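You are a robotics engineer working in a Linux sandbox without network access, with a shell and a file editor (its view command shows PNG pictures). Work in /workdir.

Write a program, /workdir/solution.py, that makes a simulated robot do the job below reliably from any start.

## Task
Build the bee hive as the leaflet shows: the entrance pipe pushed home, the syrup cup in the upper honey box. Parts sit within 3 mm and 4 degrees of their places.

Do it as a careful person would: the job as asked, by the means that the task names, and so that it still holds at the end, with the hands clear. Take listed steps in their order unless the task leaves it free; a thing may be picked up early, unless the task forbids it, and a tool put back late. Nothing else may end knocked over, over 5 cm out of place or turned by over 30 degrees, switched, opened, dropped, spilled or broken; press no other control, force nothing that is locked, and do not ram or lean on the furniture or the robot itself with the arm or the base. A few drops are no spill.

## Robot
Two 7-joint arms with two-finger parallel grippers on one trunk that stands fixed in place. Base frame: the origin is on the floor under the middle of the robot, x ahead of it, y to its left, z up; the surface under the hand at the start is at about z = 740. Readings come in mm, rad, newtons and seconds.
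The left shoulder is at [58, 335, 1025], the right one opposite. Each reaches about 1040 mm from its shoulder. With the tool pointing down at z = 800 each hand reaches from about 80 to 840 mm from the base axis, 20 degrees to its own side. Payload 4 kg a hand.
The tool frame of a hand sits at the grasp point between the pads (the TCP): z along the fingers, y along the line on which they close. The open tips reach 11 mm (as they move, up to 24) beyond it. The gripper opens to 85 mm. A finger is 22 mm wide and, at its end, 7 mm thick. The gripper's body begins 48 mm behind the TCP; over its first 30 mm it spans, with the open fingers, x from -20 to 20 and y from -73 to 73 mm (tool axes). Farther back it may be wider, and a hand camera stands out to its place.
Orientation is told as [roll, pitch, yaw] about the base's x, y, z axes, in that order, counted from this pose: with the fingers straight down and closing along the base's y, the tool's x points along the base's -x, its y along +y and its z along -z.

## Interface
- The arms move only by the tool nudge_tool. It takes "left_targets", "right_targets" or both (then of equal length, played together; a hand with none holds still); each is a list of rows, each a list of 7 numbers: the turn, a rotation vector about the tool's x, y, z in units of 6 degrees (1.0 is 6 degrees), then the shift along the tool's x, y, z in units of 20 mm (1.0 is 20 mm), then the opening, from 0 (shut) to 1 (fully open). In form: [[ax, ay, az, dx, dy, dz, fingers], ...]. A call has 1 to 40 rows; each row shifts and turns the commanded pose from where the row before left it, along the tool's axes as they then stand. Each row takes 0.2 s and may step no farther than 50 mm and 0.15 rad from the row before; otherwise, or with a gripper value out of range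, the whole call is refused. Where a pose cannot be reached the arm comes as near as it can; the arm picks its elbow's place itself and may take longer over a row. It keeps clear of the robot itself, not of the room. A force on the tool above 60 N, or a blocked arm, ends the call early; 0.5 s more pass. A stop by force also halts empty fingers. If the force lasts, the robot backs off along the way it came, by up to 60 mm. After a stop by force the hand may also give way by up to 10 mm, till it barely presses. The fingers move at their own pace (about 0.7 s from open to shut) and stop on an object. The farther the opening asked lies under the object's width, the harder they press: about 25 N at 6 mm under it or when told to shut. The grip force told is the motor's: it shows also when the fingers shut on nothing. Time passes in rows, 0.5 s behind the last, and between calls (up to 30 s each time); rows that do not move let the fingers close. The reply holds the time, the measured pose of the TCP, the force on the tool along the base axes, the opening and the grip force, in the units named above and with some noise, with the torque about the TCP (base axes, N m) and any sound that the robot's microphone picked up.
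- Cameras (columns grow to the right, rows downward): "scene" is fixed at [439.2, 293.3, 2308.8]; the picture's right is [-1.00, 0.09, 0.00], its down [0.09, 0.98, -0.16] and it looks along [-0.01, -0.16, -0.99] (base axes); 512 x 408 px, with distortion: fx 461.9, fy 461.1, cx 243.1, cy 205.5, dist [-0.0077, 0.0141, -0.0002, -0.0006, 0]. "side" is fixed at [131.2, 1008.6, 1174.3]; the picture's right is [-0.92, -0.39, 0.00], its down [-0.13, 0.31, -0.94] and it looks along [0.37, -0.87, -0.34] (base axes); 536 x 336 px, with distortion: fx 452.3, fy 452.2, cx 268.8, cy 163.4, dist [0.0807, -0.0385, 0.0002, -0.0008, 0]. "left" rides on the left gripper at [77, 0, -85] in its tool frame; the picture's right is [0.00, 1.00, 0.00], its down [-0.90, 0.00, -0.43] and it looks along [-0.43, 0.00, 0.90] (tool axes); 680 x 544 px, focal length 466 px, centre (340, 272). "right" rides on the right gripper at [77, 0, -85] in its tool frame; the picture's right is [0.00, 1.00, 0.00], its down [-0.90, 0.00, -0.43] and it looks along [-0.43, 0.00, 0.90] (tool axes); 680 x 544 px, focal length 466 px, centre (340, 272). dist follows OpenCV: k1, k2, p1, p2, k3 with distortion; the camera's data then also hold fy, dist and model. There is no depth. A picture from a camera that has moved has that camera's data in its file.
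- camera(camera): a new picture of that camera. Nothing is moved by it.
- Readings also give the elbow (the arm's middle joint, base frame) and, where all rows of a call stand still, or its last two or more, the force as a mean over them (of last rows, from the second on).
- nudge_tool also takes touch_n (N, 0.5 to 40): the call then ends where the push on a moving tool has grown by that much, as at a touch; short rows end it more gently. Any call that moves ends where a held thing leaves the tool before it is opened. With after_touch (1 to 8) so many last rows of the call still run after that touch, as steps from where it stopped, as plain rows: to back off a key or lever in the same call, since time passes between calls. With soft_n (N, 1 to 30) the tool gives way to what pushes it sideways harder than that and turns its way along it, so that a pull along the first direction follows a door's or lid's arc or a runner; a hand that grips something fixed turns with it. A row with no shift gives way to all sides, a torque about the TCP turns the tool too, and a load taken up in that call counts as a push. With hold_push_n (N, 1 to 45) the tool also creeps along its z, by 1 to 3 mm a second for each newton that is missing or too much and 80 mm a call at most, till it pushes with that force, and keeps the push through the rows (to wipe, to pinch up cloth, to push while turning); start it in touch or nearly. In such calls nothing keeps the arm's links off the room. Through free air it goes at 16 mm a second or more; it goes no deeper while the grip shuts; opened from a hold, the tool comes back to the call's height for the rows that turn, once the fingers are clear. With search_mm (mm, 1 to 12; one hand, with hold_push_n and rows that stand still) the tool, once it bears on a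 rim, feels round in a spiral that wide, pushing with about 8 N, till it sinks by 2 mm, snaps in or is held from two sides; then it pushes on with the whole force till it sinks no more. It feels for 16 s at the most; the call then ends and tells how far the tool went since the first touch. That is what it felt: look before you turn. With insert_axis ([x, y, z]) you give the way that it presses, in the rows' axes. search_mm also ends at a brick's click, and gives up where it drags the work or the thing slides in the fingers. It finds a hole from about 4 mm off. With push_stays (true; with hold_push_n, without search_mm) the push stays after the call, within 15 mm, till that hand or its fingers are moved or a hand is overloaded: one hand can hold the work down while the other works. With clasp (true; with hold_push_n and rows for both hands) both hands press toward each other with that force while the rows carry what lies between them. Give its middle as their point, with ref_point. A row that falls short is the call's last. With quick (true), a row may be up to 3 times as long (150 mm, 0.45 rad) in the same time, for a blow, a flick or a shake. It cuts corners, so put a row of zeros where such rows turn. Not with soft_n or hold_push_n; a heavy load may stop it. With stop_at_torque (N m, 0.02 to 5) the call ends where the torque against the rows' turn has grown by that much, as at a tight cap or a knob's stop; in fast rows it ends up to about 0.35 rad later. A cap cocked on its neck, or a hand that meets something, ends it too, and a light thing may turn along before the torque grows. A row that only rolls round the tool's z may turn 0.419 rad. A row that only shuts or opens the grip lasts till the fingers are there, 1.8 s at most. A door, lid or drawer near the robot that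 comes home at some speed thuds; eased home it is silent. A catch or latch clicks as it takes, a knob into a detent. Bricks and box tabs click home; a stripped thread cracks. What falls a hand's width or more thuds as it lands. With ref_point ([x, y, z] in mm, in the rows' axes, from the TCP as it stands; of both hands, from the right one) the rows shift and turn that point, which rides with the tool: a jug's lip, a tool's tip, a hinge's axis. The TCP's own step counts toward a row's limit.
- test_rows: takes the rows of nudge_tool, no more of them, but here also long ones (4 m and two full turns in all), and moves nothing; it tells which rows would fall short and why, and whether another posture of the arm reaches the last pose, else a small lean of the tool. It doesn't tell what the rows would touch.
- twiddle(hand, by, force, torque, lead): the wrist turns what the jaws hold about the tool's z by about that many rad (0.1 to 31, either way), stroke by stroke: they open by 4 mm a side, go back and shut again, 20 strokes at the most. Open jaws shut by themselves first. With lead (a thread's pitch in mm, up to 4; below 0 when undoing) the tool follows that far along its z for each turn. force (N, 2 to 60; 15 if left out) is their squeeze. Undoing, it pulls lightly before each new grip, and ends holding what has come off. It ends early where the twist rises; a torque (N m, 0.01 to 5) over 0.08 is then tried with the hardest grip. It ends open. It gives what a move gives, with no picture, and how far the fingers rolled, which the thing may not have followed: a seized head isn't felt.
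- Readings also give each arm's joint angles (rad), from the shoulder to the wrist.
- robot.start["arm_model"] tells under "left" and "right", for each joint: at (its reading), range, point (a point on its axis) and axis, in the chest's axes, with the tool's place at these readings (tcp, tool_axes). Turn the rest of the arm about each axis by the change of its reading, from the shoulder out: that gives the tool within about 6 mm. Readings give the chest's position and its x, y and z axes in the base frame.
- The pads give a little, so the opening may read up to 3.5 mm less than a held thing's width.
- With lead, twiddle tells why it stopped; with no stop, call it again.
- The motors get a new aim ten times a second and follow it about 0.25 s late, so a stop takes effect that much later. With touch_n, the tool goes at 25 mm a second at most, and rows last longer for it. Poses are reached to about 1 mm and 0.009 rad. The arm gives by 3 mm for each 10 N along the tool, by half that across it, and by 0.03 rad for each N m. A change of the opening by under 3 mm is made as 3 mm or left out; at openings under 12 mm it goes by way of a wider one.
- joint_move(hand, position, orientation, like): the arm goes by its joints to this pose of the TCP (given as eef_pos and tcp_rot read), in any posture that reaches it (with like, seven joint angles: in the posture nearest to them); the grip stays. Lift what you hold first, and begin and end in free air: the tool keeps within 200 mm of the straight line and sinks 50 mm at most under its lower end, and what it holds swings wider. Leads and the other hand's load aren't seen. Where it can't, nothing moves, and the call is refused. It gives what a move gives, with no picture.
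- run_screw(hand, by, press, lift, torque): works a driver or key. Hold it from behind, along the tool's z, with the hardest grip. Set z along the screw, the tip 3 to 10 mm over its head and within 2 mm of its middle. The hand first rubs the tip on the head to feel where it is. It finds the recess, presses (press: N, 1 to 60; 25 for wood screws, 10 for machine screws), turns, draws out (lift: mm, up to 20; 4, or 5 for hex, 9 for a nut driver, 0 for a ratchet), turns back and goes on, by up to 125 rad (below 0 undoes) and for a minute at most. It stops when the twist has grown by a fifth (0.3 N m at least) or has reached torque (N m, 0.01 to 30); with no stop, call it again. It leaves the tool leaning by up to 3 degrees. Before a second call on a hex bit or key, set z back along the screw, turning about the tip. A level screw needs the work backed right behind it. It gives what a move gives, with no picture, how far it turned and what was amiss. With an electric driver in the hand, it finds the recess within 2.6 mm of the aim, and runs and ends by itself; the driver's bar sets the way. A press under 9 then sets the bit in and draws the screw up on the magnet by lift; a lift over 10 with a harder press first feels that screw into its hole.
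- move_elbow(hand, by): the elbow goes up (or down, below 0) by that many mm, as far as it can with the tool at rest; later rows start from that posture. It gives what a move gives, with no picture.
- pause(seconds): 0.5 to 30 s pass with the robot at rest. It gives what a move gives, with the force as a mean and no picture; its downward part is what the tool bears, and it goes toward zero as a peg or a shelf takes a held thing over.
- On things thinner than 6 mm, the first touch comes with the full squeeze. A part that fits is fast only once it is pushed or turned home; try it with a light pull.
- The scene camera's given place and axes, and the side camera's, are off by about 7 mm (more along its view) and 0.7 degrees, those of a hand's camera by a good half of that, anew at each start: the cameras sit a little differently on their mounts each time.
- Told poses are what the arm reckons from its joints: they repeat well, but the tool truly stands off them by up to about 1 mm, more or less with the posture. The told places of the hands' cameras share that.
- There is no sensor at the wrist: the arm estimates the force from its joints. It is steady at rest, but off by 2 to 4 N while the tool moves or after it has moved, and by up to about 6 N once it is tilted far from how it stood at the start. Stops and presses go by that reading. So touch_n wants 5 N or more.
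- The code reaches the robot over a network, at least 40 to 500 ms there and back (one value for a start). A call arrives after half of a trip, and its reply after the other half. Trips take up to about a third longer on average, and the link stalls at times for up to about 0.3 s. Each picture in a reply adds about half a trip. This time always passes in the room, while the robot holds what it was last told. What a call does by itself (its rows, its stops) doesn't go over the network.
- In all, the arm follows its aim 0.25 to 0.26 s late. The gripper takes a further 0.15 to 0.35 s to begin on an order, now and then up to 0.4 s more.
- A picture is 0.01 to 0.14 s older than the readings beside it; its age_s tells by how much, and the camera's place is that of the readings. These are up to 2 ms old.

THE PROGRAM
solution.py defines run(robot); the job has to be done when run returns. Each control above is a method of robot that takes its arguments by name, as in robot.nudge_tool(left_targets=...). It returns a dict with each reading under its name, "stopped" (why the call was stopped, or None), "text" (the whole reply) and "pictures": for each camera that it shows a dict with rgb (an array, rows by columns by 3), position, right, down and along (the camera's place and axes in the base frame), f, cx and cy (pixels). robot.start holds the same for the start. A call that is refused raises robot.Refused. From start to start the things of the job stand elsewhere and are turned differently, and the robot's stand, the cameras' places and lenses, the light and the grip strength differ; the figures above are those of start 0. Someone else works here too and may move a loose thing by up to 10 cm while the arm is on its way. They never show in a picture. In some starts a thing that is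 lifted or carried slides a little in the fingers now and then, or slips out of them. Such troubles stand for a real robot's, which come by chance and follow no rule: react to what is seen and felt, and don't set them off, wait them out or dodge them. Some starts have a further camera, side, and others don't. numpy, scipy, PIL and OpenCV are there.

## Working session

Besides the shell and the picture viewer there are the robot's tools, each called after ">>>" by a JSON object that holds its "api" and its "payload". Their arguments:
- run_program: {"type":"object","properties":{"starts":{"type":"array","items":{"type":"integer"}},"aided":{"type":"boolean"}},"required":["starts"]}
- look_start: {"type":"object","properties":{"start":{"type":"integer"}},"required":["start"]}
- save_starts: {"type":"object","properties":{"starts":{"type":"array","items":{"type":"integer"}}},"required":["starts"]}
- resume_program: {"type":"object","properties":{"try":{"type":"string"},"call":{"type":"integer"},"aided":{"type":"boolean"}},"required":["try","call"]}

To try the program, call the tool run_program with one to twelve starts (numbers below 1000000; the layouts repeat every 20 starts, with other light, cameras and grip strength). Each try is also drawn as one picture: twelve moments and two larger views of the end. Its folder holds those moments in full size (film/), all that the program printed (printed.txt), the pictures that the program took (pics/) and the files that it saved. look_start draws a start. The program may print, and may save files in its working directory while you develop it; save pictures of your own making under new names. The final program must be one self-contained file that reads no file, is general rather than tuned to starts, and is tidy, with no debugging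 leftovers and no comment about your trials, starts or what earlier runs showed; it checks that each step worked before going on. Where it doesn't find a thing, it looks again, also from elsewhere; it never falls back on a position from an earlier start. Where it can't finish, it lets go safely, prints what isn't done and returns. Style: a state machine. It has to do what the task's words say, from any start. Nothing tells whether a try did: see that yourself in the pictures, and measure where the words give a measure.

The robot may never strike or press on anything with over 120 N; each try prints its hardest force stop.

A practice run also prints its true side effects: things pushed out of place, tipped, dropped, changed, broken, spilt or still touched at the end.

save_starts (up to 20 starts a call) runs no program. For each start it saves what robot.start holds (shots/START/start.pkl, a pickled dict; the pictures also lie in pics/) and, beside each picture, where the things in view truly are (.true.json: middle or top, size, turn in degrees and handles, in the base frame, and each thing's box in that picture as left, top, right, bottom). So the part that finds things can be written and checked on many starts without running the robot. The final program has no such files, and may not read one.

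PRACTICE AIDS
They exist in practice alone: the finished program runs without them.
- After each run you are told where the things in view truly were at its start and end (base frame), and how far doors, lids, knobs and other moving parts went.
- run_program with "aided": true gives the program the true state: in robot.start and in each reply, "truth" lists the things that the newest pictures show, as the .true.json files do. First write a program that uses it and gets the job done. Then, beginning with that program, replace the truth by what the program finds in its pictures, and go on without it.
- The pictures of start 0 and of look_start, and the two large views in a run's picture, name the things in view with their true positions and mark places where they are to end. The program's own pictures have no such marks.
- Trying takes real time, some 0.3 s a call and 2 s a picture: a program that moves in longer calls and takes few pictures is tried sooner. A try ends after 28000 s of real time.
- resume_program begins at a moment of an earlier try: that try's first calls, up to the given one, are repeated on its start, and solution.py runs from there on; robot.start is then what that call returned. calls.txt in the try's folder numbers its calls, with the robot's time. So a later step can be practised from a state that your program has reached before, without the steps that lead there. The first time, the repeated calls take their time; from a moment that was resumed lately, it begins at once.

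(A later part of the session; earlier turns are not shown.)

```bash
cd /workdir; cat runs/011_start0/log.txt | cut -c1-220 | head -120; ls runs/011_start0 | head -80
```

```text
    
== survey  t=0 call=0 cpu=1
    PRINT    cal 26 rms 0.85 z 739.87 [[1.37, 0.21, -5.19, 0.02, -0.34, -0.26], [0.53, 0.44, -4.89, 0.43, -0.64, 0.06]]
    PRINT    cal 27 rms 0.81 z 739.92 [[1.4, 0.18, -5.23, 0.02, -0.34, -0.27], [0.18, 0.34, -5.01, 0.43, -0.61, 0.06]]
    
== choose  t=81.7 call=34 cpu=28
    plan nest left 0.17 True [ 0.  0. -0.] False
    
== inspect nest t=81.7 call=34 cpu=28
    pic 15 at_floor left call=36
    fit floor [-0.1 0.3 -0.6 0.0 0.0 -0.1] sup 0.69 q 0.68 n 160 true-est [0.9 -0.2 0.7] yaw 0.3 tilt 0
    pic 16 at_nest left call=38
    fit nest [-0.2 0.6 -0.2 0.0 0.1 0.0] sup 0.76 q 0.34 n 379 true-est [0.1 0.8 0.3] yaw 0.5 tilt 0
    search nest []
    pic 17 at_nest left call=40
    fit nest [-0.2 0.5 -0.2 -0.0 0.1 0.1] sup 0.75 q 0.35 n 379 true-est [0.1 0.7 0.2] yaw 0.4 tilt 0
    search nest []
    pic 18 at_nest left call=42
    pic 19 at_nest left call=44
    search nest [(array([380., 242., 739.]), np.float64(1.32))]
    pic 20 at_nest left call=46
    fit nest [0.3 0.8 0.5 -0.1 0.1 -0.1] sup 0.79 q 0.28 n 331 true-est [0.9 0.9 0.6] yaw 0.5 tilt 0
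    search nest []
    pic 21 at_nest left call=48
    pic 22 at_nest left call=50
    search nest [(array([380., 242., 740.]), np.float64(1.28))]
    pic 23 at_nest left call=52
    fit nest [0.4 0.3 -0.3 -0.0 0.0 0.0] sup 0.76 q 0.48 n 379 true-est [0.3 0.5 0.6] yaw 0.5 tilt 0
    plan nest left 0.18 True [ 0.  0. -0.] False
    
== pick nest t=142.4 call=52 cpu=30
    pic 24 over_nest left call=54
    fit nest [0.2 -0.0 0.8 -0.2 0.1 0.1] sup 0.80 q 0.76 n 229 true-est [0.4 0.2 -0.3] yaw 0.4 tilt 0
    gap 17.9 F [-1.  2.  1.] [-0.3 -0.3 -0.0 0.0 -0.2 -0.0]
    pic 25 held_nest left call=62
    inhand nest [0.0 -1.0 0.6 0.1 0.0 0.0] sup 0.79 n 140 true-est [0.5 -0.4 0.2] yaw 0.4 tilt 0
    
== bring nest t=158.0 call=62 cpu=31
    pic 26 held_nest left call=64
    inhand nest [0.5 0.4 -0.5 -0.0 0.0 -0.0] sup 0.80 n 139 true-est [0.4 -0.1 -0.8] yaw 0.2 tilt 0
    fit floor [0.5 0.4 0.3 -0.0 -0.0 -0.0] sup 0.62 q 0.60 n 44 true-est [1.1 -0.8 0.4] yaw 0.4 tilt 0
    
== set_down nest t=162.2 call=64 cpu=31
    aligned [-0.2 0.2 18.0 -0.0 -0.0 0.2] bias [-0.8 -0.4 -1.3 0.1 -0.1 0.3]
    left 1.1 F [-1.  2. 10.]
    
== release nest t=170.1 call=68 cpu=31
    
== verify nest t=174.8 call=71 cpu=31
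    pic 27 at_nest left call=74
    verify [-0.3 0.2 0.4 0.0 0.2 -0.6] 0.53 379
    PRINT The nest box is in place.
    built [('hive ', [374.0, -8.0, 757.0], 67.0, 740.0), ('nest ', [357.0, -1.0, 793.0], 66.0, 762.0)]
    
== choose  t=178.3 call=74 cpu=31
    plan pipe right 0.73 True [ -0. -20.   0.] True
    
== inspect pipe t=178.3 call=74 cpu=31
    pic 28 at_nest right call=77
    fit nest [0.5 -0.9 0.2 -0.1 -0.0 -0.0] sup 0.81 q 0.29 n 379 true-est [-0.7 -0.1 0.0] yaw -0.0 tilt 0
    search nest []
    pic 29 at_nest right call=79
    fit nest [0.5 -0.9 0.2 -0.1 0.0 -0.0] sup 0.82 q 0.29 n 379 true-est [-0.7 -0.1 0.1] yaw -0.1 tilt 0
    search nest []
    pic 30 at_nest right call=81
    pic 31 at_nest right call=83
    search nest [(array([358.,  -1., 762.]), np.float64(1.18))]
    pic 32 at_nest right call=85
    fit nest [-0.1 0.6 0.0 -0.0 0.0 0.0] sup 0.86 q 0.23 n 379 true-est [-0.7 -0.2 -0.0] yaw -0.0 tilt 0
    search nest []
    pic 33 at_nest right call=87
    pic 34 at_nest right call=89
    search nest [(array([358.,  -1., 762.]), np.float64(1.11))]
    pic 35 at_nest right call=91
    fit nest [0.3 0.2 -0.3 -0.1 -0.0 -0.0] sup 0.82 q 0.27 n 379 true-est [-0.8 -0.3 0.2] yaw 0.0 tilt 0
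    search nest []
    pic 36 at_nest right call=93
    pic 37 at_nest right call=95
    search nest [(array([358.,  -1., 762.]), np.float64(1.16))]
    PRINT Setback: the nest box is not to be found
    
== recover pipe t=219.1 call=95 cpu=35
    
== choose pipe t=219.1 call=95 cpu=35
    pic 38 at_pipe right call=97
    fit pipe [3.5 -3.1 0.1 0.0 0.0 0.4] sup 0.79 q 0.77 n 102 true-est [-0.0 0.2 0.0] yaw 0.4 tilt 0
    plan pipe right 1.06 True [ -0. -20.   0.] True
    
== inspect pipe t=225.5 call=97 cpu=35
    pic 39 at_nest right call=99
    fit nest [0.1 0.1 -0.3 -0.1 -0.0 -0.0] sup 0.82 q 0.23 n 379 true-est [-0.8 -0.1 0.2] yaw -0.0 tilt 0
    search nest []
    pic 40 at_nest right call=101
    fit nest [0.1 0.1 -0.3 -0.1 -0.0 -0.0] sup 0.82 q 0.24 n 379 true-est [-0.8 -0.1 0.2] yaw -0.0 tilt 0
    search nest []
    pic 41 at_nest right call=103
    pic 42 at_nest right call=105
    search nest [(array([358.,  -1., 762.]), np.float64(1.12))]
    pic 43 at_nest right call=107
    fit nest [-0.2 0.2 -0.2 -0.0 0.0 0.0] sup 0.84 q 0.23 n 379 true-est [-0.4 0.0 -0.0] yaw -0.0 tilt 0
    search nest []
    pic 44 at_nest right call=109
    pic 45 at_nest right call=111
    search nest [(array([358.,  -1., 762.]), np.float64(1.18))]
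    pic 46 at_nest right call=113
    fit nest [-0.0 0.3 -0.1 -0.1 -0.0 0.0] sup 0.82 q 0.23 n 379 true-est [-0.7 -0.4 0.0] yaw -0.0 tilt 0
    search nest []
    pic 47 at_nest right call=115
    pic 48 at_nest right call=117
    search nest [(array([358.,  -1., 762.]), np.float64(1.15))]
    PRINT Setback: the nest box is not to be found
    
== recover pipe t=262.2 call=117 cpu=38
    
== choose pipe t=262.2 call=117 cpu=38
    pic 49 at_pipe right call=119
    fit pipe [0.0 0.1 0.0 0.0 -0.0 0.1] sup 0.79 q 0.77 n 101 true-est [-0.0 0.0 -0.0] yaw 0.4 tilt 0
    plan pipe right 1.08 True [  5. -20.  -0.] True
    
== inspect pipe t=268.4 call=119 cpu=39
calls.txt
film
film.png
log.txt
pics
printed.txt
solution.py
v001_sweep.pkl
v002_sweep.pkl
v003_sweep.pkl
v004_sweep.pkl
v005_sweep.pkl
v006_sweep.pkl
v007_sweep.pkl
v008_sweep.pkl
v009_sweep.pkl
v010_sweep.pkl
v011_sweep.pkl
v012_sweep.pkl
v013_sweep.pkl
v014_sweep.pkl
v015_at_floor.pkl
v016_at_nest.pkl
v017_at_nest.pkl
v018_at_nest.pkl
v019_at_nest.pkl
v020_at_nest.pkl
v021_at_nest.pkl
v022_at_nest.pkl
v023_at_nest.pkl
v024_over_nest.pkl
v025_held_nest.pkl
v026_held_nest.pkl
v027_at_nest.pkl
v028_at_nest.pkl
v029_at_nest.pkl
v030_at_nest.pkl
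v031_at_nest.pkl
v032_at_nest.pkl
v033_at_nest.pkl
v034_at_nest.pkl
v035_at_nest.pkl
v036_at_nest.pkl
v037_at_nest.pkl
v038_at_pipe.pkl
v039_at_nest.pkl
v040_at_nest.pkl
v041_at_nest.pkl
v042_at_nest.pkl
v043_at_nest.pkl
v044_at_nest.pkl
v045_at_nest.pkl
v046_at_nest.pkl
v047_at_nest.pkl
v048_at_nest.pkl
v049_at_pipe.pkl
v050_at_nest.pkl
v051_at_nest.pkl
v052_at_nest.pkl
v053_at_nest.pkl
v054_at_nest.pkl
v055_at_nest.pkl
v056_at_nest.pkl
v057_at_nest.pkl
v058_at_nest.pkl
v059_at_nest.pkl
v060_at_pipe.pkl
v061_at_nest.pkl
v062_at_nest.pkl
v063_at_nest.pkl
v064_at_nest.pkl
v065_at_nest.pkl
v066_at_nest.pkl
v067_at_nest.pkl
v068_at_nest.pkl
v069_at_nest.pkl
v070_at_nest.pkl
v071_at_pipe.pkl
v072_at_nest.pkl
v073_at_nest.pkl
```

```bash
cd /workdir; cat src/g_build.py
```

```text
# ---------------------------------------------------------------- the job

STEPS = ("floor", "nest", "pipe", "brood", "honey", "honey", "cup", "cover", "roof")
NAMES = {"floor": "hive floor", "nest": "nest box", "pipe": "entrance pipe", "brood": "brood box",
         "honey": "honey box", "cup": "syrup cup", "cover": "inner cover", "roof": "roof"}
STOREY = {"floor": 22.0, "nest": 49.7, "brood": 39.7, "honey": 31.7, "cover": 3.1}
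PIPE_HOME = shift(0, -76.1, 11.5)
SETBACKS_PER_STEP = 7

# Views of the left half of the table, mirrored for the right: x and y looked at, heading and lean in degrees.
FIRST_SWEEP = ((560, 520, 90, 10), (560, 300, 90, 10), (560, 80, 90, 10), (760, 100, 0, 30), (760, 440, 0, 30),
               (520, 420, -90, 0), (400, 150, -30, 10))
SECOND_SWEEP = ((380, 560, 60, 10), (640, 680, 45, 25), (900, 520, 10, 35), (880, 240, -10, 35), (660, 240, -45, 15),
                (560, -20, -40, 15), (320, 300, -90, 0), (300, 0, -70, 10))


class Builder:
    """The state machine. Each state is a method that returns the next state, or raises Setback."""

    def __init__(self, robot):
        reading = dict(robot.start)
        self.refused = robot.Refused
        self.arms = [Arm(robot, reading, name) for name in HANDS]
        self.table_z, self.planner = TABLE_Z, None
        self.built, self.loose, self.leaflet = [], [], []
        self.part = self.plan = None        # the part in work and the plan for it
        self.held = None                    # its pose in the tool frame while it is in the hand
        self.origin = None                  # where it was taken from
        self.final = True                   # whether the plan takes it to the hive or to a stopover
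        self.setbacks = 0

    def run(self):
        state = self.survey
        while state:
            DBG.state(self, state)  #dbg
            try:
                state = state()
            except (Setback, self.refused) as trouble:
                print(f"Setback: {trouble}")
                self.setbacks += 1
                state = self.recover if self.setbacks <= SETBACKS_PER_STEP else self.give_up

    # ------------------------------------------------------------ states

    def survey(self):
        """Finds all parts and the leaflet, and calibrates the hand cameras on them."""
        for arm in self.arms:
            arm.go(raised(arm.aim, max(0, arm.rest[2, 3] - arm.aim[2, 3])))
            arm.unwind()
        views = self.sweep(FIRST_SWEEP)
        parts = recognise(views, STEPS, self.table_z)
        if len(parts) < len(STEPS):
            views += self.sweep(SECOND_SWEEP)
            parts = recognise(views, STEPS, self.table_z)
        if not any(part.kind == "floor" for part in parts):
            raise Setback("the hive floor is not to be seen")
        for _ in range(2):
            mounts, self.table_z = calibrate(parts, views, self.table_z)
        for arm, mount in zip(self.arms, mounts):
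            arm.mount = mount
        for part in parts:
            part.place[2, 3] = self.table_z
        self.built = [part for part in parts if part.kind == "floor"]
        self.loose = [part for part in parts if part.kind != "floor"]
        self.leaflet = find_leaflet(views, self.table_z)
        self.planner = Planner(self.arms, self.table_z, np.vstack([carry(p.place, p.shape.skin) for p in parts]))
        return self.choose

    def choose(self):
        """Picks the next part of the leaflet and a plan for it."""
        if len(self.built) == len(STEPS):
            return self.finish
        kind = STEPS[len(self.built)]
        for part in [part for part in self.loose if not part.sure]:
            self.sight(self.nearest_arm(part.middle()), part, needed=part is self.part)
        if self.part is None:
            if sum(part.kind == kind for part in self.loose) < STEPS[len(self.built):].count(kind):
                self.loose += recognise(self.sweep(FIRST_SWEEP + SECOND_SWEEP), [kind], self.table_z, self.things())
            choices = [part for part in self.loose if part.kind == kind]
            if not choices:
                raise Setback(f"no {NAMES[kind]} is to be seen")
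            self.part = min(choices, key=lambda part: norm(part.middle() - self.built[0].middle()))
        self.make_plan()
        return self.inspect

    def inspect(self):
        """Measures the hive and the part with the hand that is to do the work."""
        plan, before = self.plan, (self.carrier().place, self.part.place)
        self.send_to_rest(self.planner.other(plan.arm))
        if self.final:
            self.sight(plan.arm, self.carrier(), plan.seat @ plan.grip)
        self.sight(plan.arm, self.part, self.part.place @ plan.take)
        changes = map(step_between, before, (self.carrier().place, self.part.place))
        if any(norm(step[:3]) > 12 or norm(step[3:]) > 0.15 for step in changes) \
                or not all(part.sure for part in self.loose):
            return self.choose
        self.make_plan(plan.arm)
        return self.pick

    def pick(self):
        """Takes the part, and looks whether it hangs in the hand as it should."""
        arm, part = self.plan.arm, self.part
        self.take_hold(arm, part, self.plan.take)
        self.origin = part.place
        self.held = inverse(self.plan.grip) if self.plan.swung else inverse(arm.tool()) @ part.place
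        if self.final and self.in_entrance():
            return self.brace
        arm.go(raised(arm.aim, 20), pitch=7.0)
        arm.go(raised(arm.aim, 30), pitch=15.0)
        self.examine(arm)
        return self.bring

    def bring(self):
        """Carries the part to just over its place, and checks both."""
        arm = self.plan.arm
        self.travel(arm, self.tool_for(raised(self.entry(), HOVER)))
        if self.final and self.part.kind == "pipe":
            return self.brace
        self.examine(arm, self.final)
        return self.set_down

    def set_down(self):
        """Lowers the part until it bears on its seat, over the pegs or into the ring."""
        arm, small = self.plan.arm, self.part.kind in ("cup", "pipe")
        heights = (25, 15, 10) if small or not self.final else (32, 23, 18)
        for attempt in range(3):
            if attempt:
                arm.go(self.tool_for(raised(self.seat(), HOVER)), pitch=10.0)
                self.examine(arm, self.final)
            if any(arm.creep(self.tool_for(raised(self.seat(), height)), 12) for height in heights):
                self.check_grip(arm)
                continue
            DBG.aligned(self)  #dbg
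            arm.creep(self.tool_for(raised(self.seat(), -4)), 22 if self.final and not small else 10, learn=False)
            self.check_grip(arm)
            if self.final and attempt and self.height_left() > 2.5:
                arm.play([arm.aim], hold_push_n=10, search_mm=3, insert_axis=(-Z @ arm.aim[:3, :3]).tolist())
            DBG.log("left", round(self.height_left(), 1), "F", arm.force().round(0))  #dbg
            if self.height_left() < 2.5:
                return self.release
        raise Setback(f"the {NAMES[self.part.kind]} does not go down onto its place")

    def brace(self):
        """Holds the nest box down by a wall with the other hand, so that the hive cannot slide."""
        if self.plan.hold is not None:
            holder = self.planner.other(self.plan.arm)
            self.take_hold(holder, self.carrier(), self.plan.hold)
            holder.move(raised(holder.aim, -3), pitch=1.5)
        return self.push_home

    def push_home(self):
        """Slides the pipe into the entrance until its head bears on the wall."""
        arm = self.plan.arm
        for first_force in (14, 25, 45):
            self.examine(arm, True)
            if not self.in_entrance():
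                if any(arm.creep(self.tool_for(raised(self.entry(), height)), 12) for height in (12, 0)):
                    raise Setback("the way before the entrance is blocked")
                self.examine(arm, True)
                arm.creep(self.tool_for(self.entry()), 12)
                DBG.aligned(self)  #dbg
            if self.slide_in(arm, first_force):
                return self.release
            arm.go(self.tool_for(self.entry()), pitch=4.0)
        raise Setback("the pipe does not enter its hole")

    def release(self):
        """Opens the hand, and the holding hand too, and draws them off upward."""
        arm = self.plan.arm
        self.part.place = self.seat() if self.final else levelled(arm.tool() @ self.held)
        if not self.final:
            self.part.place[2, 3] = self.table_z
        arm.move(nudged(arm.tool(), arm.bias) if self.part.kind != "pipe" else arm.aim)
        self.let_go(arm)
        self.let_go(self.planner.other(arm))
        if self.final:
            return self.verify
        self.part.sure = False
        return self.choose

    def verify(self):
        """Looks whether the part sits where the leaflet shows it."""
        arm, part, small = self.plan.arm, self.part, self.part.kind in ("cup", "pipe")
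        self.send_to_rest(self.planner.other(arm))
        for _ in range(2):
            view = self.look_at(arm, part, arm.aim, 170 if small else 250, again=_ > 0)
            if small:
                self.refine(view, self.carrier())
            spread = np.array([3, 3, 1.5 if small else 3, 0.03, 0.03, 0.04])
            fit = self.fit(view, part, self.seat(), spread, level_search(5, 2 * DEG))
            miss = step_between(self.seat(), fit.place)
            DBG.log("verify", DBG.fmt(miss), round(fit.quality, 2), fit.count)  #dbg
            if fit.quality > 0.45:
                break
        limits = {"pipe": (2.5, 2.0, 3, 0.09, 1, 0.07), "cup": (2.5, 2.5, 3, 0.07, 0.07, 7)}
        if fit.quality < 0.45 or (np.abs(miss) > limits.get(part.kind, (4.5, 4.5, 3, 0.04, 0.04, 0.05))).any():
            raise Setback(f"the {NAMES[part.kind]} does not sit right")
        print(f"The {NAMES[part.kind]} is in place.")
        part.place = self.seat() if small else levelled(fit.place)
        self.loose.remove(part)
        self.built.append(part)
        self.part, self.setbacks, self.planner.failed = None, 0, []
        DBG.errors(self)  #dbg
        return self.choose

    def recover(self):
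        """Frees the hands, setting down what is still held, and starts the step anew."""
        if self.planner is None:
            return self.survey
        if self.plan:
            arm = self.plan.arm
            self.planner.failed.append((arm, self.plan.take))
            self.let_go(self.planner.other(arm))
            if self.held is not None and self.gripping(arm, self.part) and not self.in_entrance():
                return self.put_aside
            if self.held is not None and not self.in_entrance():
                self.part.place = levelled(arm.tool() @ self.held)
                self.part.place[2, 3] = self.table_z
            self.let_go(arm)
        if self.part:
            self.part.sure = False
        return self.choose

    def put_aside(self):
        """Carries the part in the hand to a free place on the table."""
        arm, others = self.plan.arm, self.bodies(self.part)
        spots = itertools.islice(self.planner.free_places(self.part.kind, others, self.origin[:2, 3]), 6)
        costs = [(self.planner.effort(arm, spot @ self.plan.grip) + norm(spot - self.origin) / 300
                  + crowding(self.part.kind, spot, self.plan.grip, others, self.table_z), spot)
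                 for places in spots for spot in places]
        cost, spot = min(costs, key=lambda entry: entry[0], default=(np.inf, None))
        self.plan, self.final = self.plan._replace(seat=spot if np.isfinite(cost) else self.origin), False
        return self.bring

    def give_up(self):
        """Lowers what is held until it rests, lets go, and tells what is not done."""
        print("Not done: " + ", ".join(NAMES[kind] for kind in STEPS[len(self.built):]) + ".")
        for arm in self.arms:
            with contextlib.suppress(Setback, self.refused):
                if self.held is not None and arm is self.plan.arm and not self.in_entrance():
                    self.travel(arm, self.tool_for(raised(self.origin, HOVER)))
            with contextlib.suppress(Setback, self.refused):
                if self.held is not None and arm is self.plan.arm and not self.in_entrance():
                    arm.creep(raised(arm.aim, self.table_z - (arm.aim @ self.held)[2, 3]), 10)
                self.let_go(arm)
                self.send_to_rest(arm)
        return None

    def finish(self):
        for arm in self.arms:
            self.send_to_rest(arm)
        print("The hive is built.")
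        return None

    # ------------------------------------------------------------ what is where

    def things(self):
        return self.built + self.loose + self.leaflet

    def bodies(self, without=None):
        in_hand = self.part if self.held is not None else None
        return bodies_of(thing for thing in self.things() if thing is not without and thing is not in_hand)

    def carrier(self):
        """The built part that the next one goes onto or into."""
        return next(part for part in reversed(self.built) if part.kind in STOREY)

    def seats(self):
        carrier, kind = self.carrier(), self.part.kind
        if kind == "pipe":
            return [carrier.place @ PIPE_HOME]
        count = {"cup": 16, "roof": 2}.get(kind, 1)
        height = PLATE if kind == "cup" else STOREY[carrier.kind]
        return [carrier.place @ upright(0, 0, height, 2 * np.pi * k / count) for k in range(count)]

    def seat(self):
        """Where the plan takes the part, by the newest measure of the hive."""
        if not self.final:
            return self.plan.seat
        return min(self.seats(), key=lambda seat: angle_between(seat, self.plan.seat))

    def entry(self):
        return self.seat() @ shift(y=-PIPE_RUN) if self.final and self.part.kind == "pipe" else self.seat()

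    def in_entrance(self):
        if self.part.kind != "pipe" or self.carrier().kind != "nest":
            return False
        place = self.part.place if self.held is None else self.plan.arm.tool() @ self.held
        x, y, z = step_between(self.seats()[0], place)[:3]
        return abs(x) < 4 and abs(z) < 5 and -23 < y < 5

    def tool_for(self, place):
        return place @ inverse(self.held)

    def height_left(self):
        return (self.plan.arm.tool() @ self.held)[2, 3] - self.seat()[2, 3]

    def nearest_arm(self, point):
        return min(self.arms, key=lambda arm: norm(arm.shoulder - point))

    def make_plan(self, arm=None):
        """Plans the part's way to the hive, by a stopover where no single grip serves well."""
        kind, others, planner = self.part.kind, self.bodies(self.part), self.planner
        task = (kind, self.part.place, self.seats(), others, self.carrier().place if kind == "pipe" else None)
        for _ in range(6):
            plan = direct = planner.plan(*task, favourite=arm)
            if (plan is None or plan.cost > 3) and not self.in_entrance():
                plan = planner.stopover(*task, limit=plan.cost - 1 if plan else np.inf, favourite=arm) or plan
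            if plan is None:
                raise Setback(f"no grip reaches the {NAMES[kind]} and its place")
            self.plan, self.final = plan, plan is direct
            DBG.log("plan", kind, plan.arm.name, round(plan.cost, 2), self.final, np.round(split(plan.take)[1] / DEG), plan.hold is not None)  #dbg
            if plan.arm is not arm or planner.confirmed(plan, self.part.place, self.entry()):
                break
            planner.failed += [(plan.arm, plan.take)] * 4
        if arm not in (None, plan.arm):
            raise Setback("the other hand has to take over")

    # ------------------------------------------------------------ looking

    def sweep(self, spots):
        """Pictures of the whole table from high up."""
        views = []
        for arm in self.arms:
            self.send_to_rest(self.arms[arm is self.arms[0]])
            arm.set_fingers(OPEN)
            own = []
            for x, y, heading, lean in spots:
                goal = viewing_pose((x, arm.side * y, self.table_z + 20), 440, arm.side * heading * DEG, lean * DEG)
                self.travel(arm, goal)
                own.append(arm.look())
                DBG.save(own[-1], "sweep")  #dbg
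            if arm.table_tint is None:
                arm.table_tint = np.median([view.table_tint for view in own], axis=0)
            for view in own:
                view.table_tint = arm.table_tint
            self.send_to_rest(arm)
            views += own
        return views

    def look_at(self, arm, part, like=None, distance=250, again=False):
        """A picture of the part from a clear, easy pose; again asks for another side than the last time."""
        other, like = self.planner.other(arm), arm.aim if like is None else like
        target, others = part.middle() + HEIGHT[part.kind] / 2 * Z, self.bodies(part)
        options, outline = [], carry(part.place, part.shape.skin[::6]) + Z
        for k, lean, more in itertools.product(range(16), np.arange(0, 51, 10) * DEG, (0, 70, 140)):
            tool = viewing_pose(target, distance + more, split(like)[0] + k * np.pi / 8, lean)
            turned = angle_between(tool, like)
            options.append((2 * self.planner.effort(arm, tool, 0) + 0.4 * abs(turned - 1.2 * again) + lean ** 2
                            + more / 100, tool))
        limit, best = np.inf, None
        for cost, tool in sorted(options, key=lambda option: option[0]):
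            if cost >= limit:
                break
            cost += 3 * hidden(outline, carry(tool, CAMERA_AT), others).mean()
            if cost < limit and clear(carry(tool, hand_skin(OPEN)), self.bodies(), 22.0) \
                    and arm.distance(tool, other, other.rest) > 25:
                limit, best = cost, tool
        if best is None:
            raise Setback(f"the {arm.name} hand cannot get a view of the {NAMES[part.kind]}")
        self.send_to_rest(other)
        self.travel(arm, best, OPEN)
        view = arm.look()
        DBG.save(view, "at_" + part.kind)  #dbg
        return view

    def fit(self, view, part, start, spread, search):
        others = self.bodies(part)
        if self.held is not None and part is not self.part:
            others.append((self.part.shape, self.plan.arm.tool() @ self.held))
        search = search[:2] if part.kind == "cup" and self.held is None else search
        return rate(view, part.kind, fit_shape(view, part.shape, start, spread, search, others), others)

    def move_to(self, part, place):
        """Notes a part's new pose; the hive moves as one."""
        change = levelled(place) @ inverse(part.place)
        for member in self.built if part in self.built else ():
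            member.place = levelled(change @ member.place)
        if part not in self.built:
            part.place, part.sure = place, True

    def refine(self, view, part, reach=10.0, least=60):
        """Fits a part near where it is believed to be; returns whether it is there."""
        small = part.kind in ("cup", "pipe")
        spread = np.array([5, 5, 0.4 if small else 1.5, 0.003, 0.003, 0.1])
        fit = self.fit(view, part, part.place, spread, level_search(reach, reach * (1.2 if small else 0.4) * DEG))
        DBG.fitted(self, part, fit)  #dbg
        if fit.quality < 0.45 or fit.count < (least / 2 if small else least):
            return False
        self.move_to(part, fit.place)
        return True

    def sight(self, arm, part, like=None, needed=True):
        """Measures a part from close by, searching for it if it is not where it was."""
        for attempt in range(4):
            view = self.look_at(arm, part, like, again=attempt == 2)
            if self.refine(view, part):
                if part in self.loose:
                    others = self.bodies(part)
                    part.place = max(twins(part.kind, part.place), key=lambda twin: peg_evidence(
                        view, part.shape, twin, others) + 1.5 * (angle_between(twin, part.place) < 0.1))
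                return self.glance(view, part)
            if not self.search(part, [view]) and attempt:
                wide = [self.look_at(arm, part, distance=420, again=k > 0) for k in range(2)]
                if not self.search(part, wide) and not self.search(part, self.sweep(FIRST_SWEEP + SECOND_SWEEP)):
                    break
            if self.planner.effort(arm, tool_pose(part.middle() + 150 * Z, 0, 0.5)) > 3:
                arm = self.nearest_arm(part.middle())
        part.sure = True
        if needed:
            raise Setback(f"the {NAMES[part.kind]} is not to be found")

    def search(self, part, views):
        """Looks through the pictures for a part that was moved or dropped; returns whether it is there."""
        together = self.built if part in self.built else [part]
        known = [thing for thing in self.built + self.loose if thing not in together and thing.sure]
        found = recognise(views, [part.kind], part.place[2, 3] if part in self.built else self.table_z, known)
        DBG.log("search", part.kind, [(f.place[:3, 3].round(), round(f.worth, 2)) for f in found])  #dbg
        if found:
            self.move_to(part, found[0].place)
        return bool(found)

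    def glance(self, view, sighted):
        """Notes which other loose parts in the picture are no longer where they were."""
        for part in self.loose:
            if part is not sighted and share_shown(view, part.kind, part.place, self.bodies(part)) > 0.75:
                fit = self.fit(view, part, part.place, FLAT_SPREAD, level_search(10, 4 * DEG))
                part.sure = fit.quality > 0.35
                if not part.sure: DBG.log("unsure", part.kind, round(fit.support, 2), round(fit.quality, 2))  #dbg

    def examine(self, arm, with_hive=False):
        """Measures how the part hangs in the hand, and checks that the hive is still below it."""
        self.check_grip(arm)
        other = self.planner.other(arm)
        view, part = arm.look([other.fingers()]), self.part
        DBG.save(view, "held_" + part.kind)  #dbg
        pads = inverse(self.held) @ shift(z=15)
        axes = np.array([step_between(np.eye(4), pads @ nudged(np.eye(4), step) @ inverse(pads))
                         for step in 1e-3 * np.eye(6)]) * 1e3
        spread = np.array([4, 1, 5, 0.03, 0.06, 0.03])[:, None] * axes
        best = Fit(None)
        for ranges in ((3, 4, 0.04), (7, 12, 0.12), (15, 15, 0.3)):
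            if best.support < 0.65:
                fit = self.fit(view, part, arm.tool() @ self.held, spread, np.array(ranges)[:, None] * axes[[0, 2, 4]])
                best = max(best, fit, key=lambda fit: fit.support)
        DBG.inhand(self, best)  #dbg
        if best.support < 0.45:
            raise Setback(f"the {NAMES[part.kind]} does not hang in the hand as it should")
        self.held = inverse(arm.tool()) @ best.place
        if with_hive:
            carrier = self.carrier()
            fit = self.fit(view, carrier, carrier.place, np.array([2, 2, 1, 0.003, 0.003, 0.02]),
                           level_search(3, 0.02))
            DBG.fitted(self, carrier, fit)  #dbg
            if fit.count > 25 and fit.support < 0.3:
                raise Setback("the hive is not where it was")
            if part.kind in ("cup", "pipe") and fit.support > 0.55 and fit.count > 90:
                self.move_to(carrier, fit.place)

    # ------------------------------------------------------------ moving

    def travel(self, arm, goal, opening=None):
        """Goes to the goal over everything on the table, with the fingers at the opening from half way up."""
        carrying = self.held is not None and arm is self.plan.arm
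        skin = hand_skin(max(arm.gap(), opening or 0))
        if carrying:
            skin = np.vstack([skin, carry(self.held, self.part.shape.skin)])
        lowest = self.table_z + (80 if self.planner else 285)
        route = arm.route(arm.aim, goal, skin, self.bodies(), lowest)
        if opening is not None and opening != arm.opening:
            if route[0][2, 3] > arm.aim[2, 3] + 1:
                arm.go(route[0])
            arm.opening = float(opening)
        arm.go(*route, pitch=25.0 if carrying else 40.0)

    def send_to_rest(self, arm):
        if norm(step_between(arm.aim, arm.rest)) > 6:
            self.travel(arm, arm.rest)

    def gripping(self, arm, part):
        return arm.opening < GRIPS[part.kind][0] and abs(arm.gap() - GRIPS[part.kind][0]) < 5

    def check_grip(self, arm):
        if not self.gripping(arm, self.part):
            raise Setback(f"the {NAMES[self.part.kind]} has left the hand")

    def take_hold(self, arm, part, grip):
        """Comes down on the part, after a last look from just above it, and closes the fingers."""
        self.travel(arm, raised(part.place @ grip, HOVER), opening_for(part.kind))
        view = arm.look([self.planner.other(arm).fingers()])
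        DBG.save(view, "over_" + part.kind)  #dbg
        if not self.refine(view, part, 4.0, 40):
            raise Setback(f"the {NAMES[part.kind]} is not where it was")
        for height in (28, 12, 0):
            if arm.creep(raised(part.place @ grip, height), 12) and (arm.tool() - part.place @ grip)[2, 3] > 3:
                raise Setback(f"the fingers met something on their way to the {NAMES[part.kind]}")
        arm.set_fingers(max(0, GRIPS[part.kind][0] - 12))
        arm.play([arm.aim])
        DBG.log("gap", arm.gap(), "F", arm.force().round(0), DBG.fmt(step_between(part.place @ grip, arm.tool())))  #dbg
        if not self.gripping(arm, part):
            raise Setback(f"the fingers did not close on the {NAMES[part.kind]}")

    def let_go(self, arm):
        """Opens a hand that is low or shut, and lifts it clear."""
        if self.held is not None and arm is self.plan.arm:
            self.held, opening = None, opening_for(self.part.kind)
        elif arm.opening < GRIPS["nest"][0]:
            opening = opening_for("nest")
            arm.move(arm.tool())
        else:
            return
        arm.set_fingers(opening)
        arm.go(raised(arm.aim, 30), pitch=8.0)

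    def slide_in(self, arm, first_force):
        """Pushes the pipe along its hole in small steps while the holding hand stays put.

        Returns whether it is inside. first_force is the most that is tried before the tip has entered.
        """
        holder, seat = self.planner.other(arm), self.seat()
        anchor, axis, free_force = holder.tool(), seat[:3, 1], arm.force()
        along = np.concatenate([axis @ arm.aim[:3, :3], np.zeros(3)])
        lead = step_between(seat, arm.tool() @ self.held)[1]
        while lead < 30:
            lead += 3
            home = holder.tool() @ inverse(anchor) @ seat if self.plan.hold is not None else seat
            goal = self.tool_for(home @ shift(y=lead))
            stopped = arm.move(nudged(goal, arm.bias), pitch=1.5)
            self.check_grip(arm)
            miss = step_between(arm.tool(), goal)
            arm.bias = arm.bias + 0.4 * (miss - (miss @ along) * along)
            if self.plan.hold is not None:
                slip = step_between(holder.tool(), anchor)
                if norm(slip[:3]) > 0.7:
                    holder.move(nudged(holder.aim, 0.7 * slip))
                home = holder.tool() @ inverse(anchor) @ seat
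            out, push = -step_between(home, arm.tool() @ self.held)[1], (free_force - arm.force()) @ axis
            DBG.log(f"<{out:.1f} {push:.0f}N>", end="")  #dbg
            if stopped or push > (first_force if out > 20 else 45 if out > 1.5 else 11) or out < -6:
                break
        self.move_to(self.carrier(), home @ inverse(PIPE_HOME))
        arm.move(self.tool_for(home @ shift(y=min(lead, 2 - out))) @ nudged(np.eye(4), arm.bias), pitch=2.0)
        return out < 18


def run(robot):
    Builder(robot).run()
```

```bash
cd /workdir; cat src/d_find.py; cat dev/dbg.py
```

```text
# ---------------------------------------------------------------- finding things

PLAN_PITCH = 3.0
PLAN_X, PLAN_Y = np.arange(120, 1200, PLAN_PITCH), np.arange(-900, 900, PLAN_PITCH)
PLAN_POINTS = grid(PLAN_X, PLAN_Y, [0])

# kind: the colour of its top, the height of that, and how often that top repeats in a full turn (0: round)
TOPS = {"floor": ("cedar", 22, 2), "nest": ("cedar", 49, 4), "brood": ("cedar", 39, 4), "honey": ("cedar", 31, 4),
        "roof": ("red", 38, 2), "cup": ("red", 17, 0), "cover": ("blue", 14, 0), "pipe": ("orange", 15, 0)}
FLAT_SPREAD = np.array([8, 8, 3, 0.005, 0.005, 0.1])


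def surface(points, bodies, margin=0.0):
    """The top of the highest body under or over each point, with the bodies grown sideways by margin."""
    top = np.full(len(points), -np.inf)
    for shape, place in bodies:
        near = np.flatnonzero(np.linalg.norm(points[:, :2] - place[:2, 3], axis=1) < shape.radius + margin)
        for normals, offsets, _ in shape.solids if len(near) else ():
            normals = normals @ place[:3, :3].T
            room = (offsets + normals @ place[:3, 3] + margin * np.linalg.norm(normals[:, :2], axis=1)
                    - points[near, :2] @ normals[:, :2].T)
            rising = np.where(np.abs(normals[:, 2]) < 1e-6, 1e-6, normals[:, 2])
            high, low = (room / rising)[:, rising > 0].min(1), (room / rising)[:, rising < 0].max(1)
            top[near] = np.maximum(top[near], np.where(high >= low, high, -np.inf))
    return top


def plan_view(view, colour, z):
    """The picture laid on a level plane: 1 where it has the colour, -1 where not, 0 where it shows nothing."""
    points = PLAN_POINTS + z * Z
    shown = view.shows(points)
    plan = np.zeros(len(points), np.float32)
    values = cv2.GaussianBlur(view.colour(colour), (0, 0), 1.0)
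    plan[shown] = 2 * ndimage.map_coordinates(values, view.project(points[shown]).T[::-1], order=1) - 1
    return plan.reshape(len(PLAN_X), len(PLAN_Y))


@functools.lru_cache(maxsize=None)
def stencils(kind):
    """For each yaw, weights that are positive on the thing's coloured top and negative round it."""
    repeats = TOPS[kind][2] if kind in TOPS else 1
    reach = int((SHAPES[kind].radius + 16 if repeats else 33) / PLAN_PITCH)
    steps = np.arange(-reach, reach + 1) * PLAN_PITCH
    yaws = np.arange(0, 2 * np.pi / repeats - 1e-6, 5 * DEG) if repeats else [0.0]
    points, result = grid(steps, steps, [0]), []
    for yaw in yaws:
        if repeats:
            inside = surface(points, [(SHAPES[kind], turn(yaw * Z))]) > 10
        else:
            inside = np.linalg.norm(points, axis=1) < {"cup": 17, "cover": 11, "pipe": 13}[kind]
        inside = inside.reshape(len(steps), -1)
        distance = ndimage.distance_transform_edt(~inside) * PLAN_PITCH
        around = (distance > (0 if repeats else 6)) & (distance < 16)
        result.append((yaw, (inside / inside.sum() - around / around.sum()).astype(np.float32) / 2))
    return result


def peaks(plan, patterns, count, least):
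    """The best (score, x, y, yaw) matches of the patterns in a plan."""
    if not plan.any():
        return []
    box = ndimage.find_objects((plan != 0).astype(int))[0]
    scores = np.array([cv2.filter2D(plan[box], -1, weights, borderType=cv2.BORDER_CONSTANT) for _, weights in patterns])
    best = scores.max(0)
    tops = np.argwhere((best == ndimage.maximum_filter(best, 21)) & (best > least))
    found = [(best[i, j], PLAN_X[box[0]][i], PLAN_Y[box[1]][j], patterns[scores[:, i, j].argmax()][0]) for i, j in tops]
    return sorted(found, reverse=True)[:count]


def colour_match(view, shape, place, others=()):
    """How well the shape's spots have their colours: the worst colour counts, and a hidden one as middling."""
    points = carry(place, shape.spots)
    shown, names = view.shows(points, [(shape, place), *others]), np.array(shape.colours)
    pixels, shares = view.project(points), []
    for name in set(shape.colours):
        values = sample(cv2.dilate(view.colour(name), np.ones((5, 5))), pixels[None])[0][shown & (names == name)]
        shares.append((values.sum() + 1.0) / (len(values) + 2))
    return min(shares)


def level_search(shift_range, turn_range):
    return np.diag([shift_range, shift_range, 0, 0, 0, turn_range])[[0, 1, 5]]


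def peg_evidence(view, shape, place, others=()):
    outline = Outline(view, shape, place, others)
    pegs = outline.tags == PEG
    if not pegs.any():
        return 0.0
    offset, clear = outline.matches(2)
    return float((clear * np.exp(-0.5 * (offset / 0.8) ** 2) - 0.35)[pegs].sum())


def twins(kind, place):
    """The poses in which a part looks as it does at place, but for its pegs or their holes."""
    if kind == "floor":
        return [place, place @ shift(y=-35.4) @ turn(np.pi * Z)]
    return [place @ turn(k * QUARTER * Z) for k in range(4 if kind in (*BOXES, "cover") else 1)]


def rate(view, kind, fit, others=()):
    """Gives the fit its quality, from 0 to 1: how well edges and colours bear out that it is of this kind."""
    shape = SHAPES[kind]
    keyed = min(1, fit.tag_support[KEY] / 0.55) if (shape.edges[:, 10] == KEY).any() else 1
    fit.quality = fit.support * keyed * np.sqrt(colour_match(view, shape, fit.place, others))
    return fit


def share_shown(view, kind, place, others=()):
    return view.shows(carry(place, SHAPES[kind].skin + 0.5 * Z), others).mean()


def detect(view, kind, table_z, others=()):
    """Fits of the things in the picture that may be of this kind, standing on the table."""
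    colour, height, _ = TOPS[kind]
    turns, turn_range = {"cover": (np.arange(5) * 18, 10), "pipe": (np.arange(12) * 30, 16),
                         "roof": ((0, 90), 4), "floor": ((0, 90), 4)}.get(kind, ((0,), 4))
    search, fits = level_search(6, turn_range * DEG)[:2 if kind == "cup" else 3], []
    for _, x, y, yaw in peaks(plan_view(view, colour, table_z + height), stencils(kind), 3, 0.33):
        centred = shift(*-middle_of(kind, np.eye(4))[:2])
        starts = [upright(x, y, table_z, yaw) @ inverse(centred) @ turn(more * DEG * Z) @ centred for more in turns]
        fit = max((fit_shape(view, SHAPES[kind], start, FLAT_SPREAD, search, others) for start in starts),
                  key=lambda fit: fit.support)
        if all(norm((fit.place - other.place)[:3, 3]) > 5 for other in fits):
            fits.append(rate(view, kind, fit, others))
    return fits


def overlap(kind, place, part):
    reach = sum({"cup": 15, "pipe": 10}.get(name, 58) for name in (kind, part.kind))
    return norm((middle_of(kind, place) - part.middle())[:2]) < reach


def recognise(views, wanted, table_z, known=()):
    """The parts of the wanted kinds that stand on the table in the pictures, beside those already known."""
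    groups, wanted, found = [], list(wanted), []
    for kind in sorted(set(wanted)):
        seen = [(view, fit.place, fit.quality * share_shown(view, kind, fit.place))
                for view in views for fit in detect(view, kind, table_z, bodies_of(known))]
        seen = [entry for entry in seen if entry[2] > 0.25]
        for _, place, worth in seen:
            mates = [entry for entry in seen if norm(middle_of(kind, entry[1]) - middle_of(kind, place)) < 16]
            groups.append((sum(entry[2] ** 3 for entry in mates) + worth ** 3, kind, place, mates))
    for worth, kind, place, mates in sorted(groups, key=lambda group: -group[0]):
        if worth > 0.2 and kind in wanted and not any(overlap(kind, place, part) for part in [*known, *found]):
            def evidence(guess):
                return sum(peg_evidence(view, SHAPES[kind], min(twins(kind, seen_at),
                                                                key=lambda twin: angle_between(twin, guess)))
                           for view, seen_at, _ in mates)
            wanted.remove(kind)
            found.append(Part(kind, max(twins(kind, place), key=evidence)))
            found[-1].worth = worth  #dbg
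    return found


def find_leaflet(views, table_z):
    """A list with the leaflet, found by the white of its foot, or an empty one."""
    plans = np.array([plan_view(view, "white", table_z) for view in views])
    plan = plans.sum(0) / np.maximum((plans != 0).sum(0), 1).astype(np.float32)
    steps = np.arange(-90, 91) * PLAN_PITCH
    patterns = []
    for yaw in np.arange(-140, -39, 2) * DEG:
        x, y, _ = carry(turn(-yaw * Z), grid(steps, steps, [0])).T.reshape(3, len(steps), -1)
        inside = (np.abs(x) < 210) & (y > 0) & (y < 40)
        around = (np.abs(x) < 255) & (y > -30) & (y < 40) & ~inside
        patterns.append((yaw, (inside / inside.sum() - around / around.sum()).astype(np.float32) / 2))
    return [Part("leaflet", upright(x, y, table_z, yaw)) for _, x, y, yaw in peaks(plan, patterns, 1, 0.3)]


def calibrate(parts, views, table_z):
    """Finds how each hand's camera sits on its mount, and the table's height, from parts seen several times.

    Returns the mounts by hand and the height, and moves parts and cameras to where the pictures agree.
    """
    large = [part for part in parts if part.kind not in ("cup", "pipe")]
    sightings, least_noise = [], np.diag([0.35, 0.35, 0.35, 0.003, 0.003, 0.0015]) ** 2
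    for (index, part), view in itertools.product(enumerate(large), views):
        if share_shown(view, part.kind, part.place) > 0.6:
            fit = fit_shape(view, part.shape, part.place, np.array([8, 8, 8, 0.05, 0.05, 0.1]),
                            level_search(10, 2 * DEG), bodies_of(other for other in parts if other is not part))
            if fit.support > 0.6:
                weight = np.linalg.inv(np.linalg.inv(fit.information + 1e-3 * np.eye(6)) + least_noise)
                sightings.append((index, HANDS.index(view.hand), view.told, inverse(view.camera) @ fit.place,
                                  np.linalg.cholesky(weight).T))
    scales = np.array([3, 3, 6, 0.006, 0.006, 0.006, 0.7, 0.7, 0.7] * 2 + [3] + [10, 10, 0.05] * len(large))

    def unpack(values):
        """Each hand's mount and the offset of its reckoning, the table's height, and the parts' poses."""
        values = values * scales
        places = [upright(part.place[0, 3] + x, part.place[1, 3] + y, table_z + values[18], yaw_of(part.place) + yaw)
                  for part, (x, y, yaw) in zip(large, values[19:].reshape(-1, 3))]
        return *np.hsplit(values[:18].reshape(2, 9), [6]), table_z + values[18], places

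    def misses(values):
        mounts, offsets, _, places = unpack(values)
        rows = [root @ step_between(pose(offsets[hand]) @ nudged(told, mounts[hand]) @ seen, places[index])
                for index, hand, told, seen, root in sightings]
        return np.concatenate([values] + [row * (1 + row @ row / 6) ** -0.3 for row in rows])

    result = optimize.least_squares(misses, np.zeros(len(scales)), max_nfev=25)
    mounts, _, height, places = unpack(result.x)
    for part, place in zip(large, places):
        part.place = place
    for view in views:
        view.camera = nudged(view.told, mounts[HANDS.index(view.hand)])
    print("   cal", len(sightings), "rms", np.sqrt(np.mean(result.fun ** 2)).round(2), "z", round(height, 2), np.round(mounts * [1, 1, 1, 57.3, 57.3, 57.3], 2).tolist())  #dbg
    return mounts, height




import pickle, time as _time
class _Dbg:
    KIND={'hive floor':'floor','nest box':'nest','brood box':'brood','honey box':'honey','syrup cup':'cup','inner cover':'cover','hive roof':'roof','entrance pipe':'pipe'}
    def __init__(s): s.n=0; s.f=None; s.truth=None; s.t=0; s.b=None; s.calls=0; s.last=None
    def log(s,*a,end='\n'):
        if s.f is None: s.f=open('log.txt','w')
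        print('   ',*a,end=end,file=s.f,flush=True)
    def fmt(s,v): return '['+' '.join(f'{x:.1f}' for x in v*np.array([1,1,1,57.3,57.3,57.3])[:len(v)])+']'
    def state(s,b,st): s.b=b; s.log(f"\n== {st.__name__} {b.part.kind if b.part else ''} t={s.t} call={s.calls} cpu={_time.process_time():.0f}")
    def reply(s,arm,control,r):
        s.calls+=1; s.t=r.get('t',s.t)
        if r.get('truth') and control=='camera': s.truth=r['truth']
        if control=='camera': s.last=(r['pictures'][arm.name],{k:v for k,v in arm.reading.items() if k not in('pictures','arm_model')})
        if r.get('stopped'): s.log('STOP',arm.name,r['stopped'][:160])
        for l in r['text'].split('\n'):
            if any(w in l for w in('sound','heard','click','thud','fell short','falls short','felt')): s.log('TEXT',l[:200])
    def save(s,view,name):
        s.n+=1; b=s.b; pic=dict(s.last[0]); pic['rgb']=cv2.imencode('.png',np.ascontiguousarray(pic['rgb']))[1].tobytes()
        pickle.dump({'pic':pic,'read':s.last[1],'hand':view.hand,'camera':view.camera,'tint':view.table_tint,'held':b.held,'table_z':b.table_z,
                     'things':[(t.kind,t.place,t is b.part,t in b.built) for t in b.things()]},open(f'v{s.n:03d}_{name}.pkl','wb'))
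        if name!='sweep': s.log(f'pic {s.n} {name} {view.hand} call={s.calls}')
    def true(s,kind,place):
        c=[t for t in s.truth or [] if s.KIND.get(t['name'])==kind]
        if not c: return ''
        off={'floor':(0,-17.5),'pipe':(0,12.5)}.get(kind,(0,0)); m=carry(place,(*off,HEIGHT[kind]/2)); t=min(c,key=lambda t:norm(np.array(t['centre'])-m))
        return f"true-est {s.fmt(np.r_[np.array(t['centre'][:2])-m[:2],t['foot_top_z'][0]-place[2,3]])} yaw {wrap(t['yaw']*DEG-yaw_of(place))/DEG:.1f} tilt {t['tilt']}"
    def fitted(s,b,part,fit): s.log('fit',part.kind,s.fmt(step_between(part.place,fit.place)),f'sup {fit.support:.2f} q {fit.quality:.2f} n {fit.count}',s.true(part.kind,fit.place))
    def inhand(s,b,fit):
        if fit.place is None: return s.log('inhand none')
        T=b.plan.arm.tool(); d=inverse(T)@fit.place@inverse(b.held)
        s.log('inhand',b.part.kind,s.fmt(step_between(np.eye(4),d)),f'sup {fit.support:.2f} n {fit.count}',s.true(b.part.kind,fit.place))
    def aligned(s,b): s.log('aligned',s.fmt(step_between(b.entry(),b.plan.arm.tool()@b.held)),'bias',s.fmt(b.plan.arm.bias))
    def errors(s,b): s.log('built',[(t['name'][:5],t['centre'],t['yaw'],t['foot_top_z'][0]) for t in s.truth or [] if norm(np.array(t['centre'][:2])-b.built[0].place[:2,3])<100])
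DBG=_Dbg()
_print=print
def print(*a,**k):
    if 'file' in k: return _print(*a,**k)
    DBG.log('PRINT',*a)
    if 'Setback' in str(a[0]) or 'Not done' in str(a[0]) or 'built' in str(a[0]): _print(*[str(x)[:150] for x in a],**k)
```

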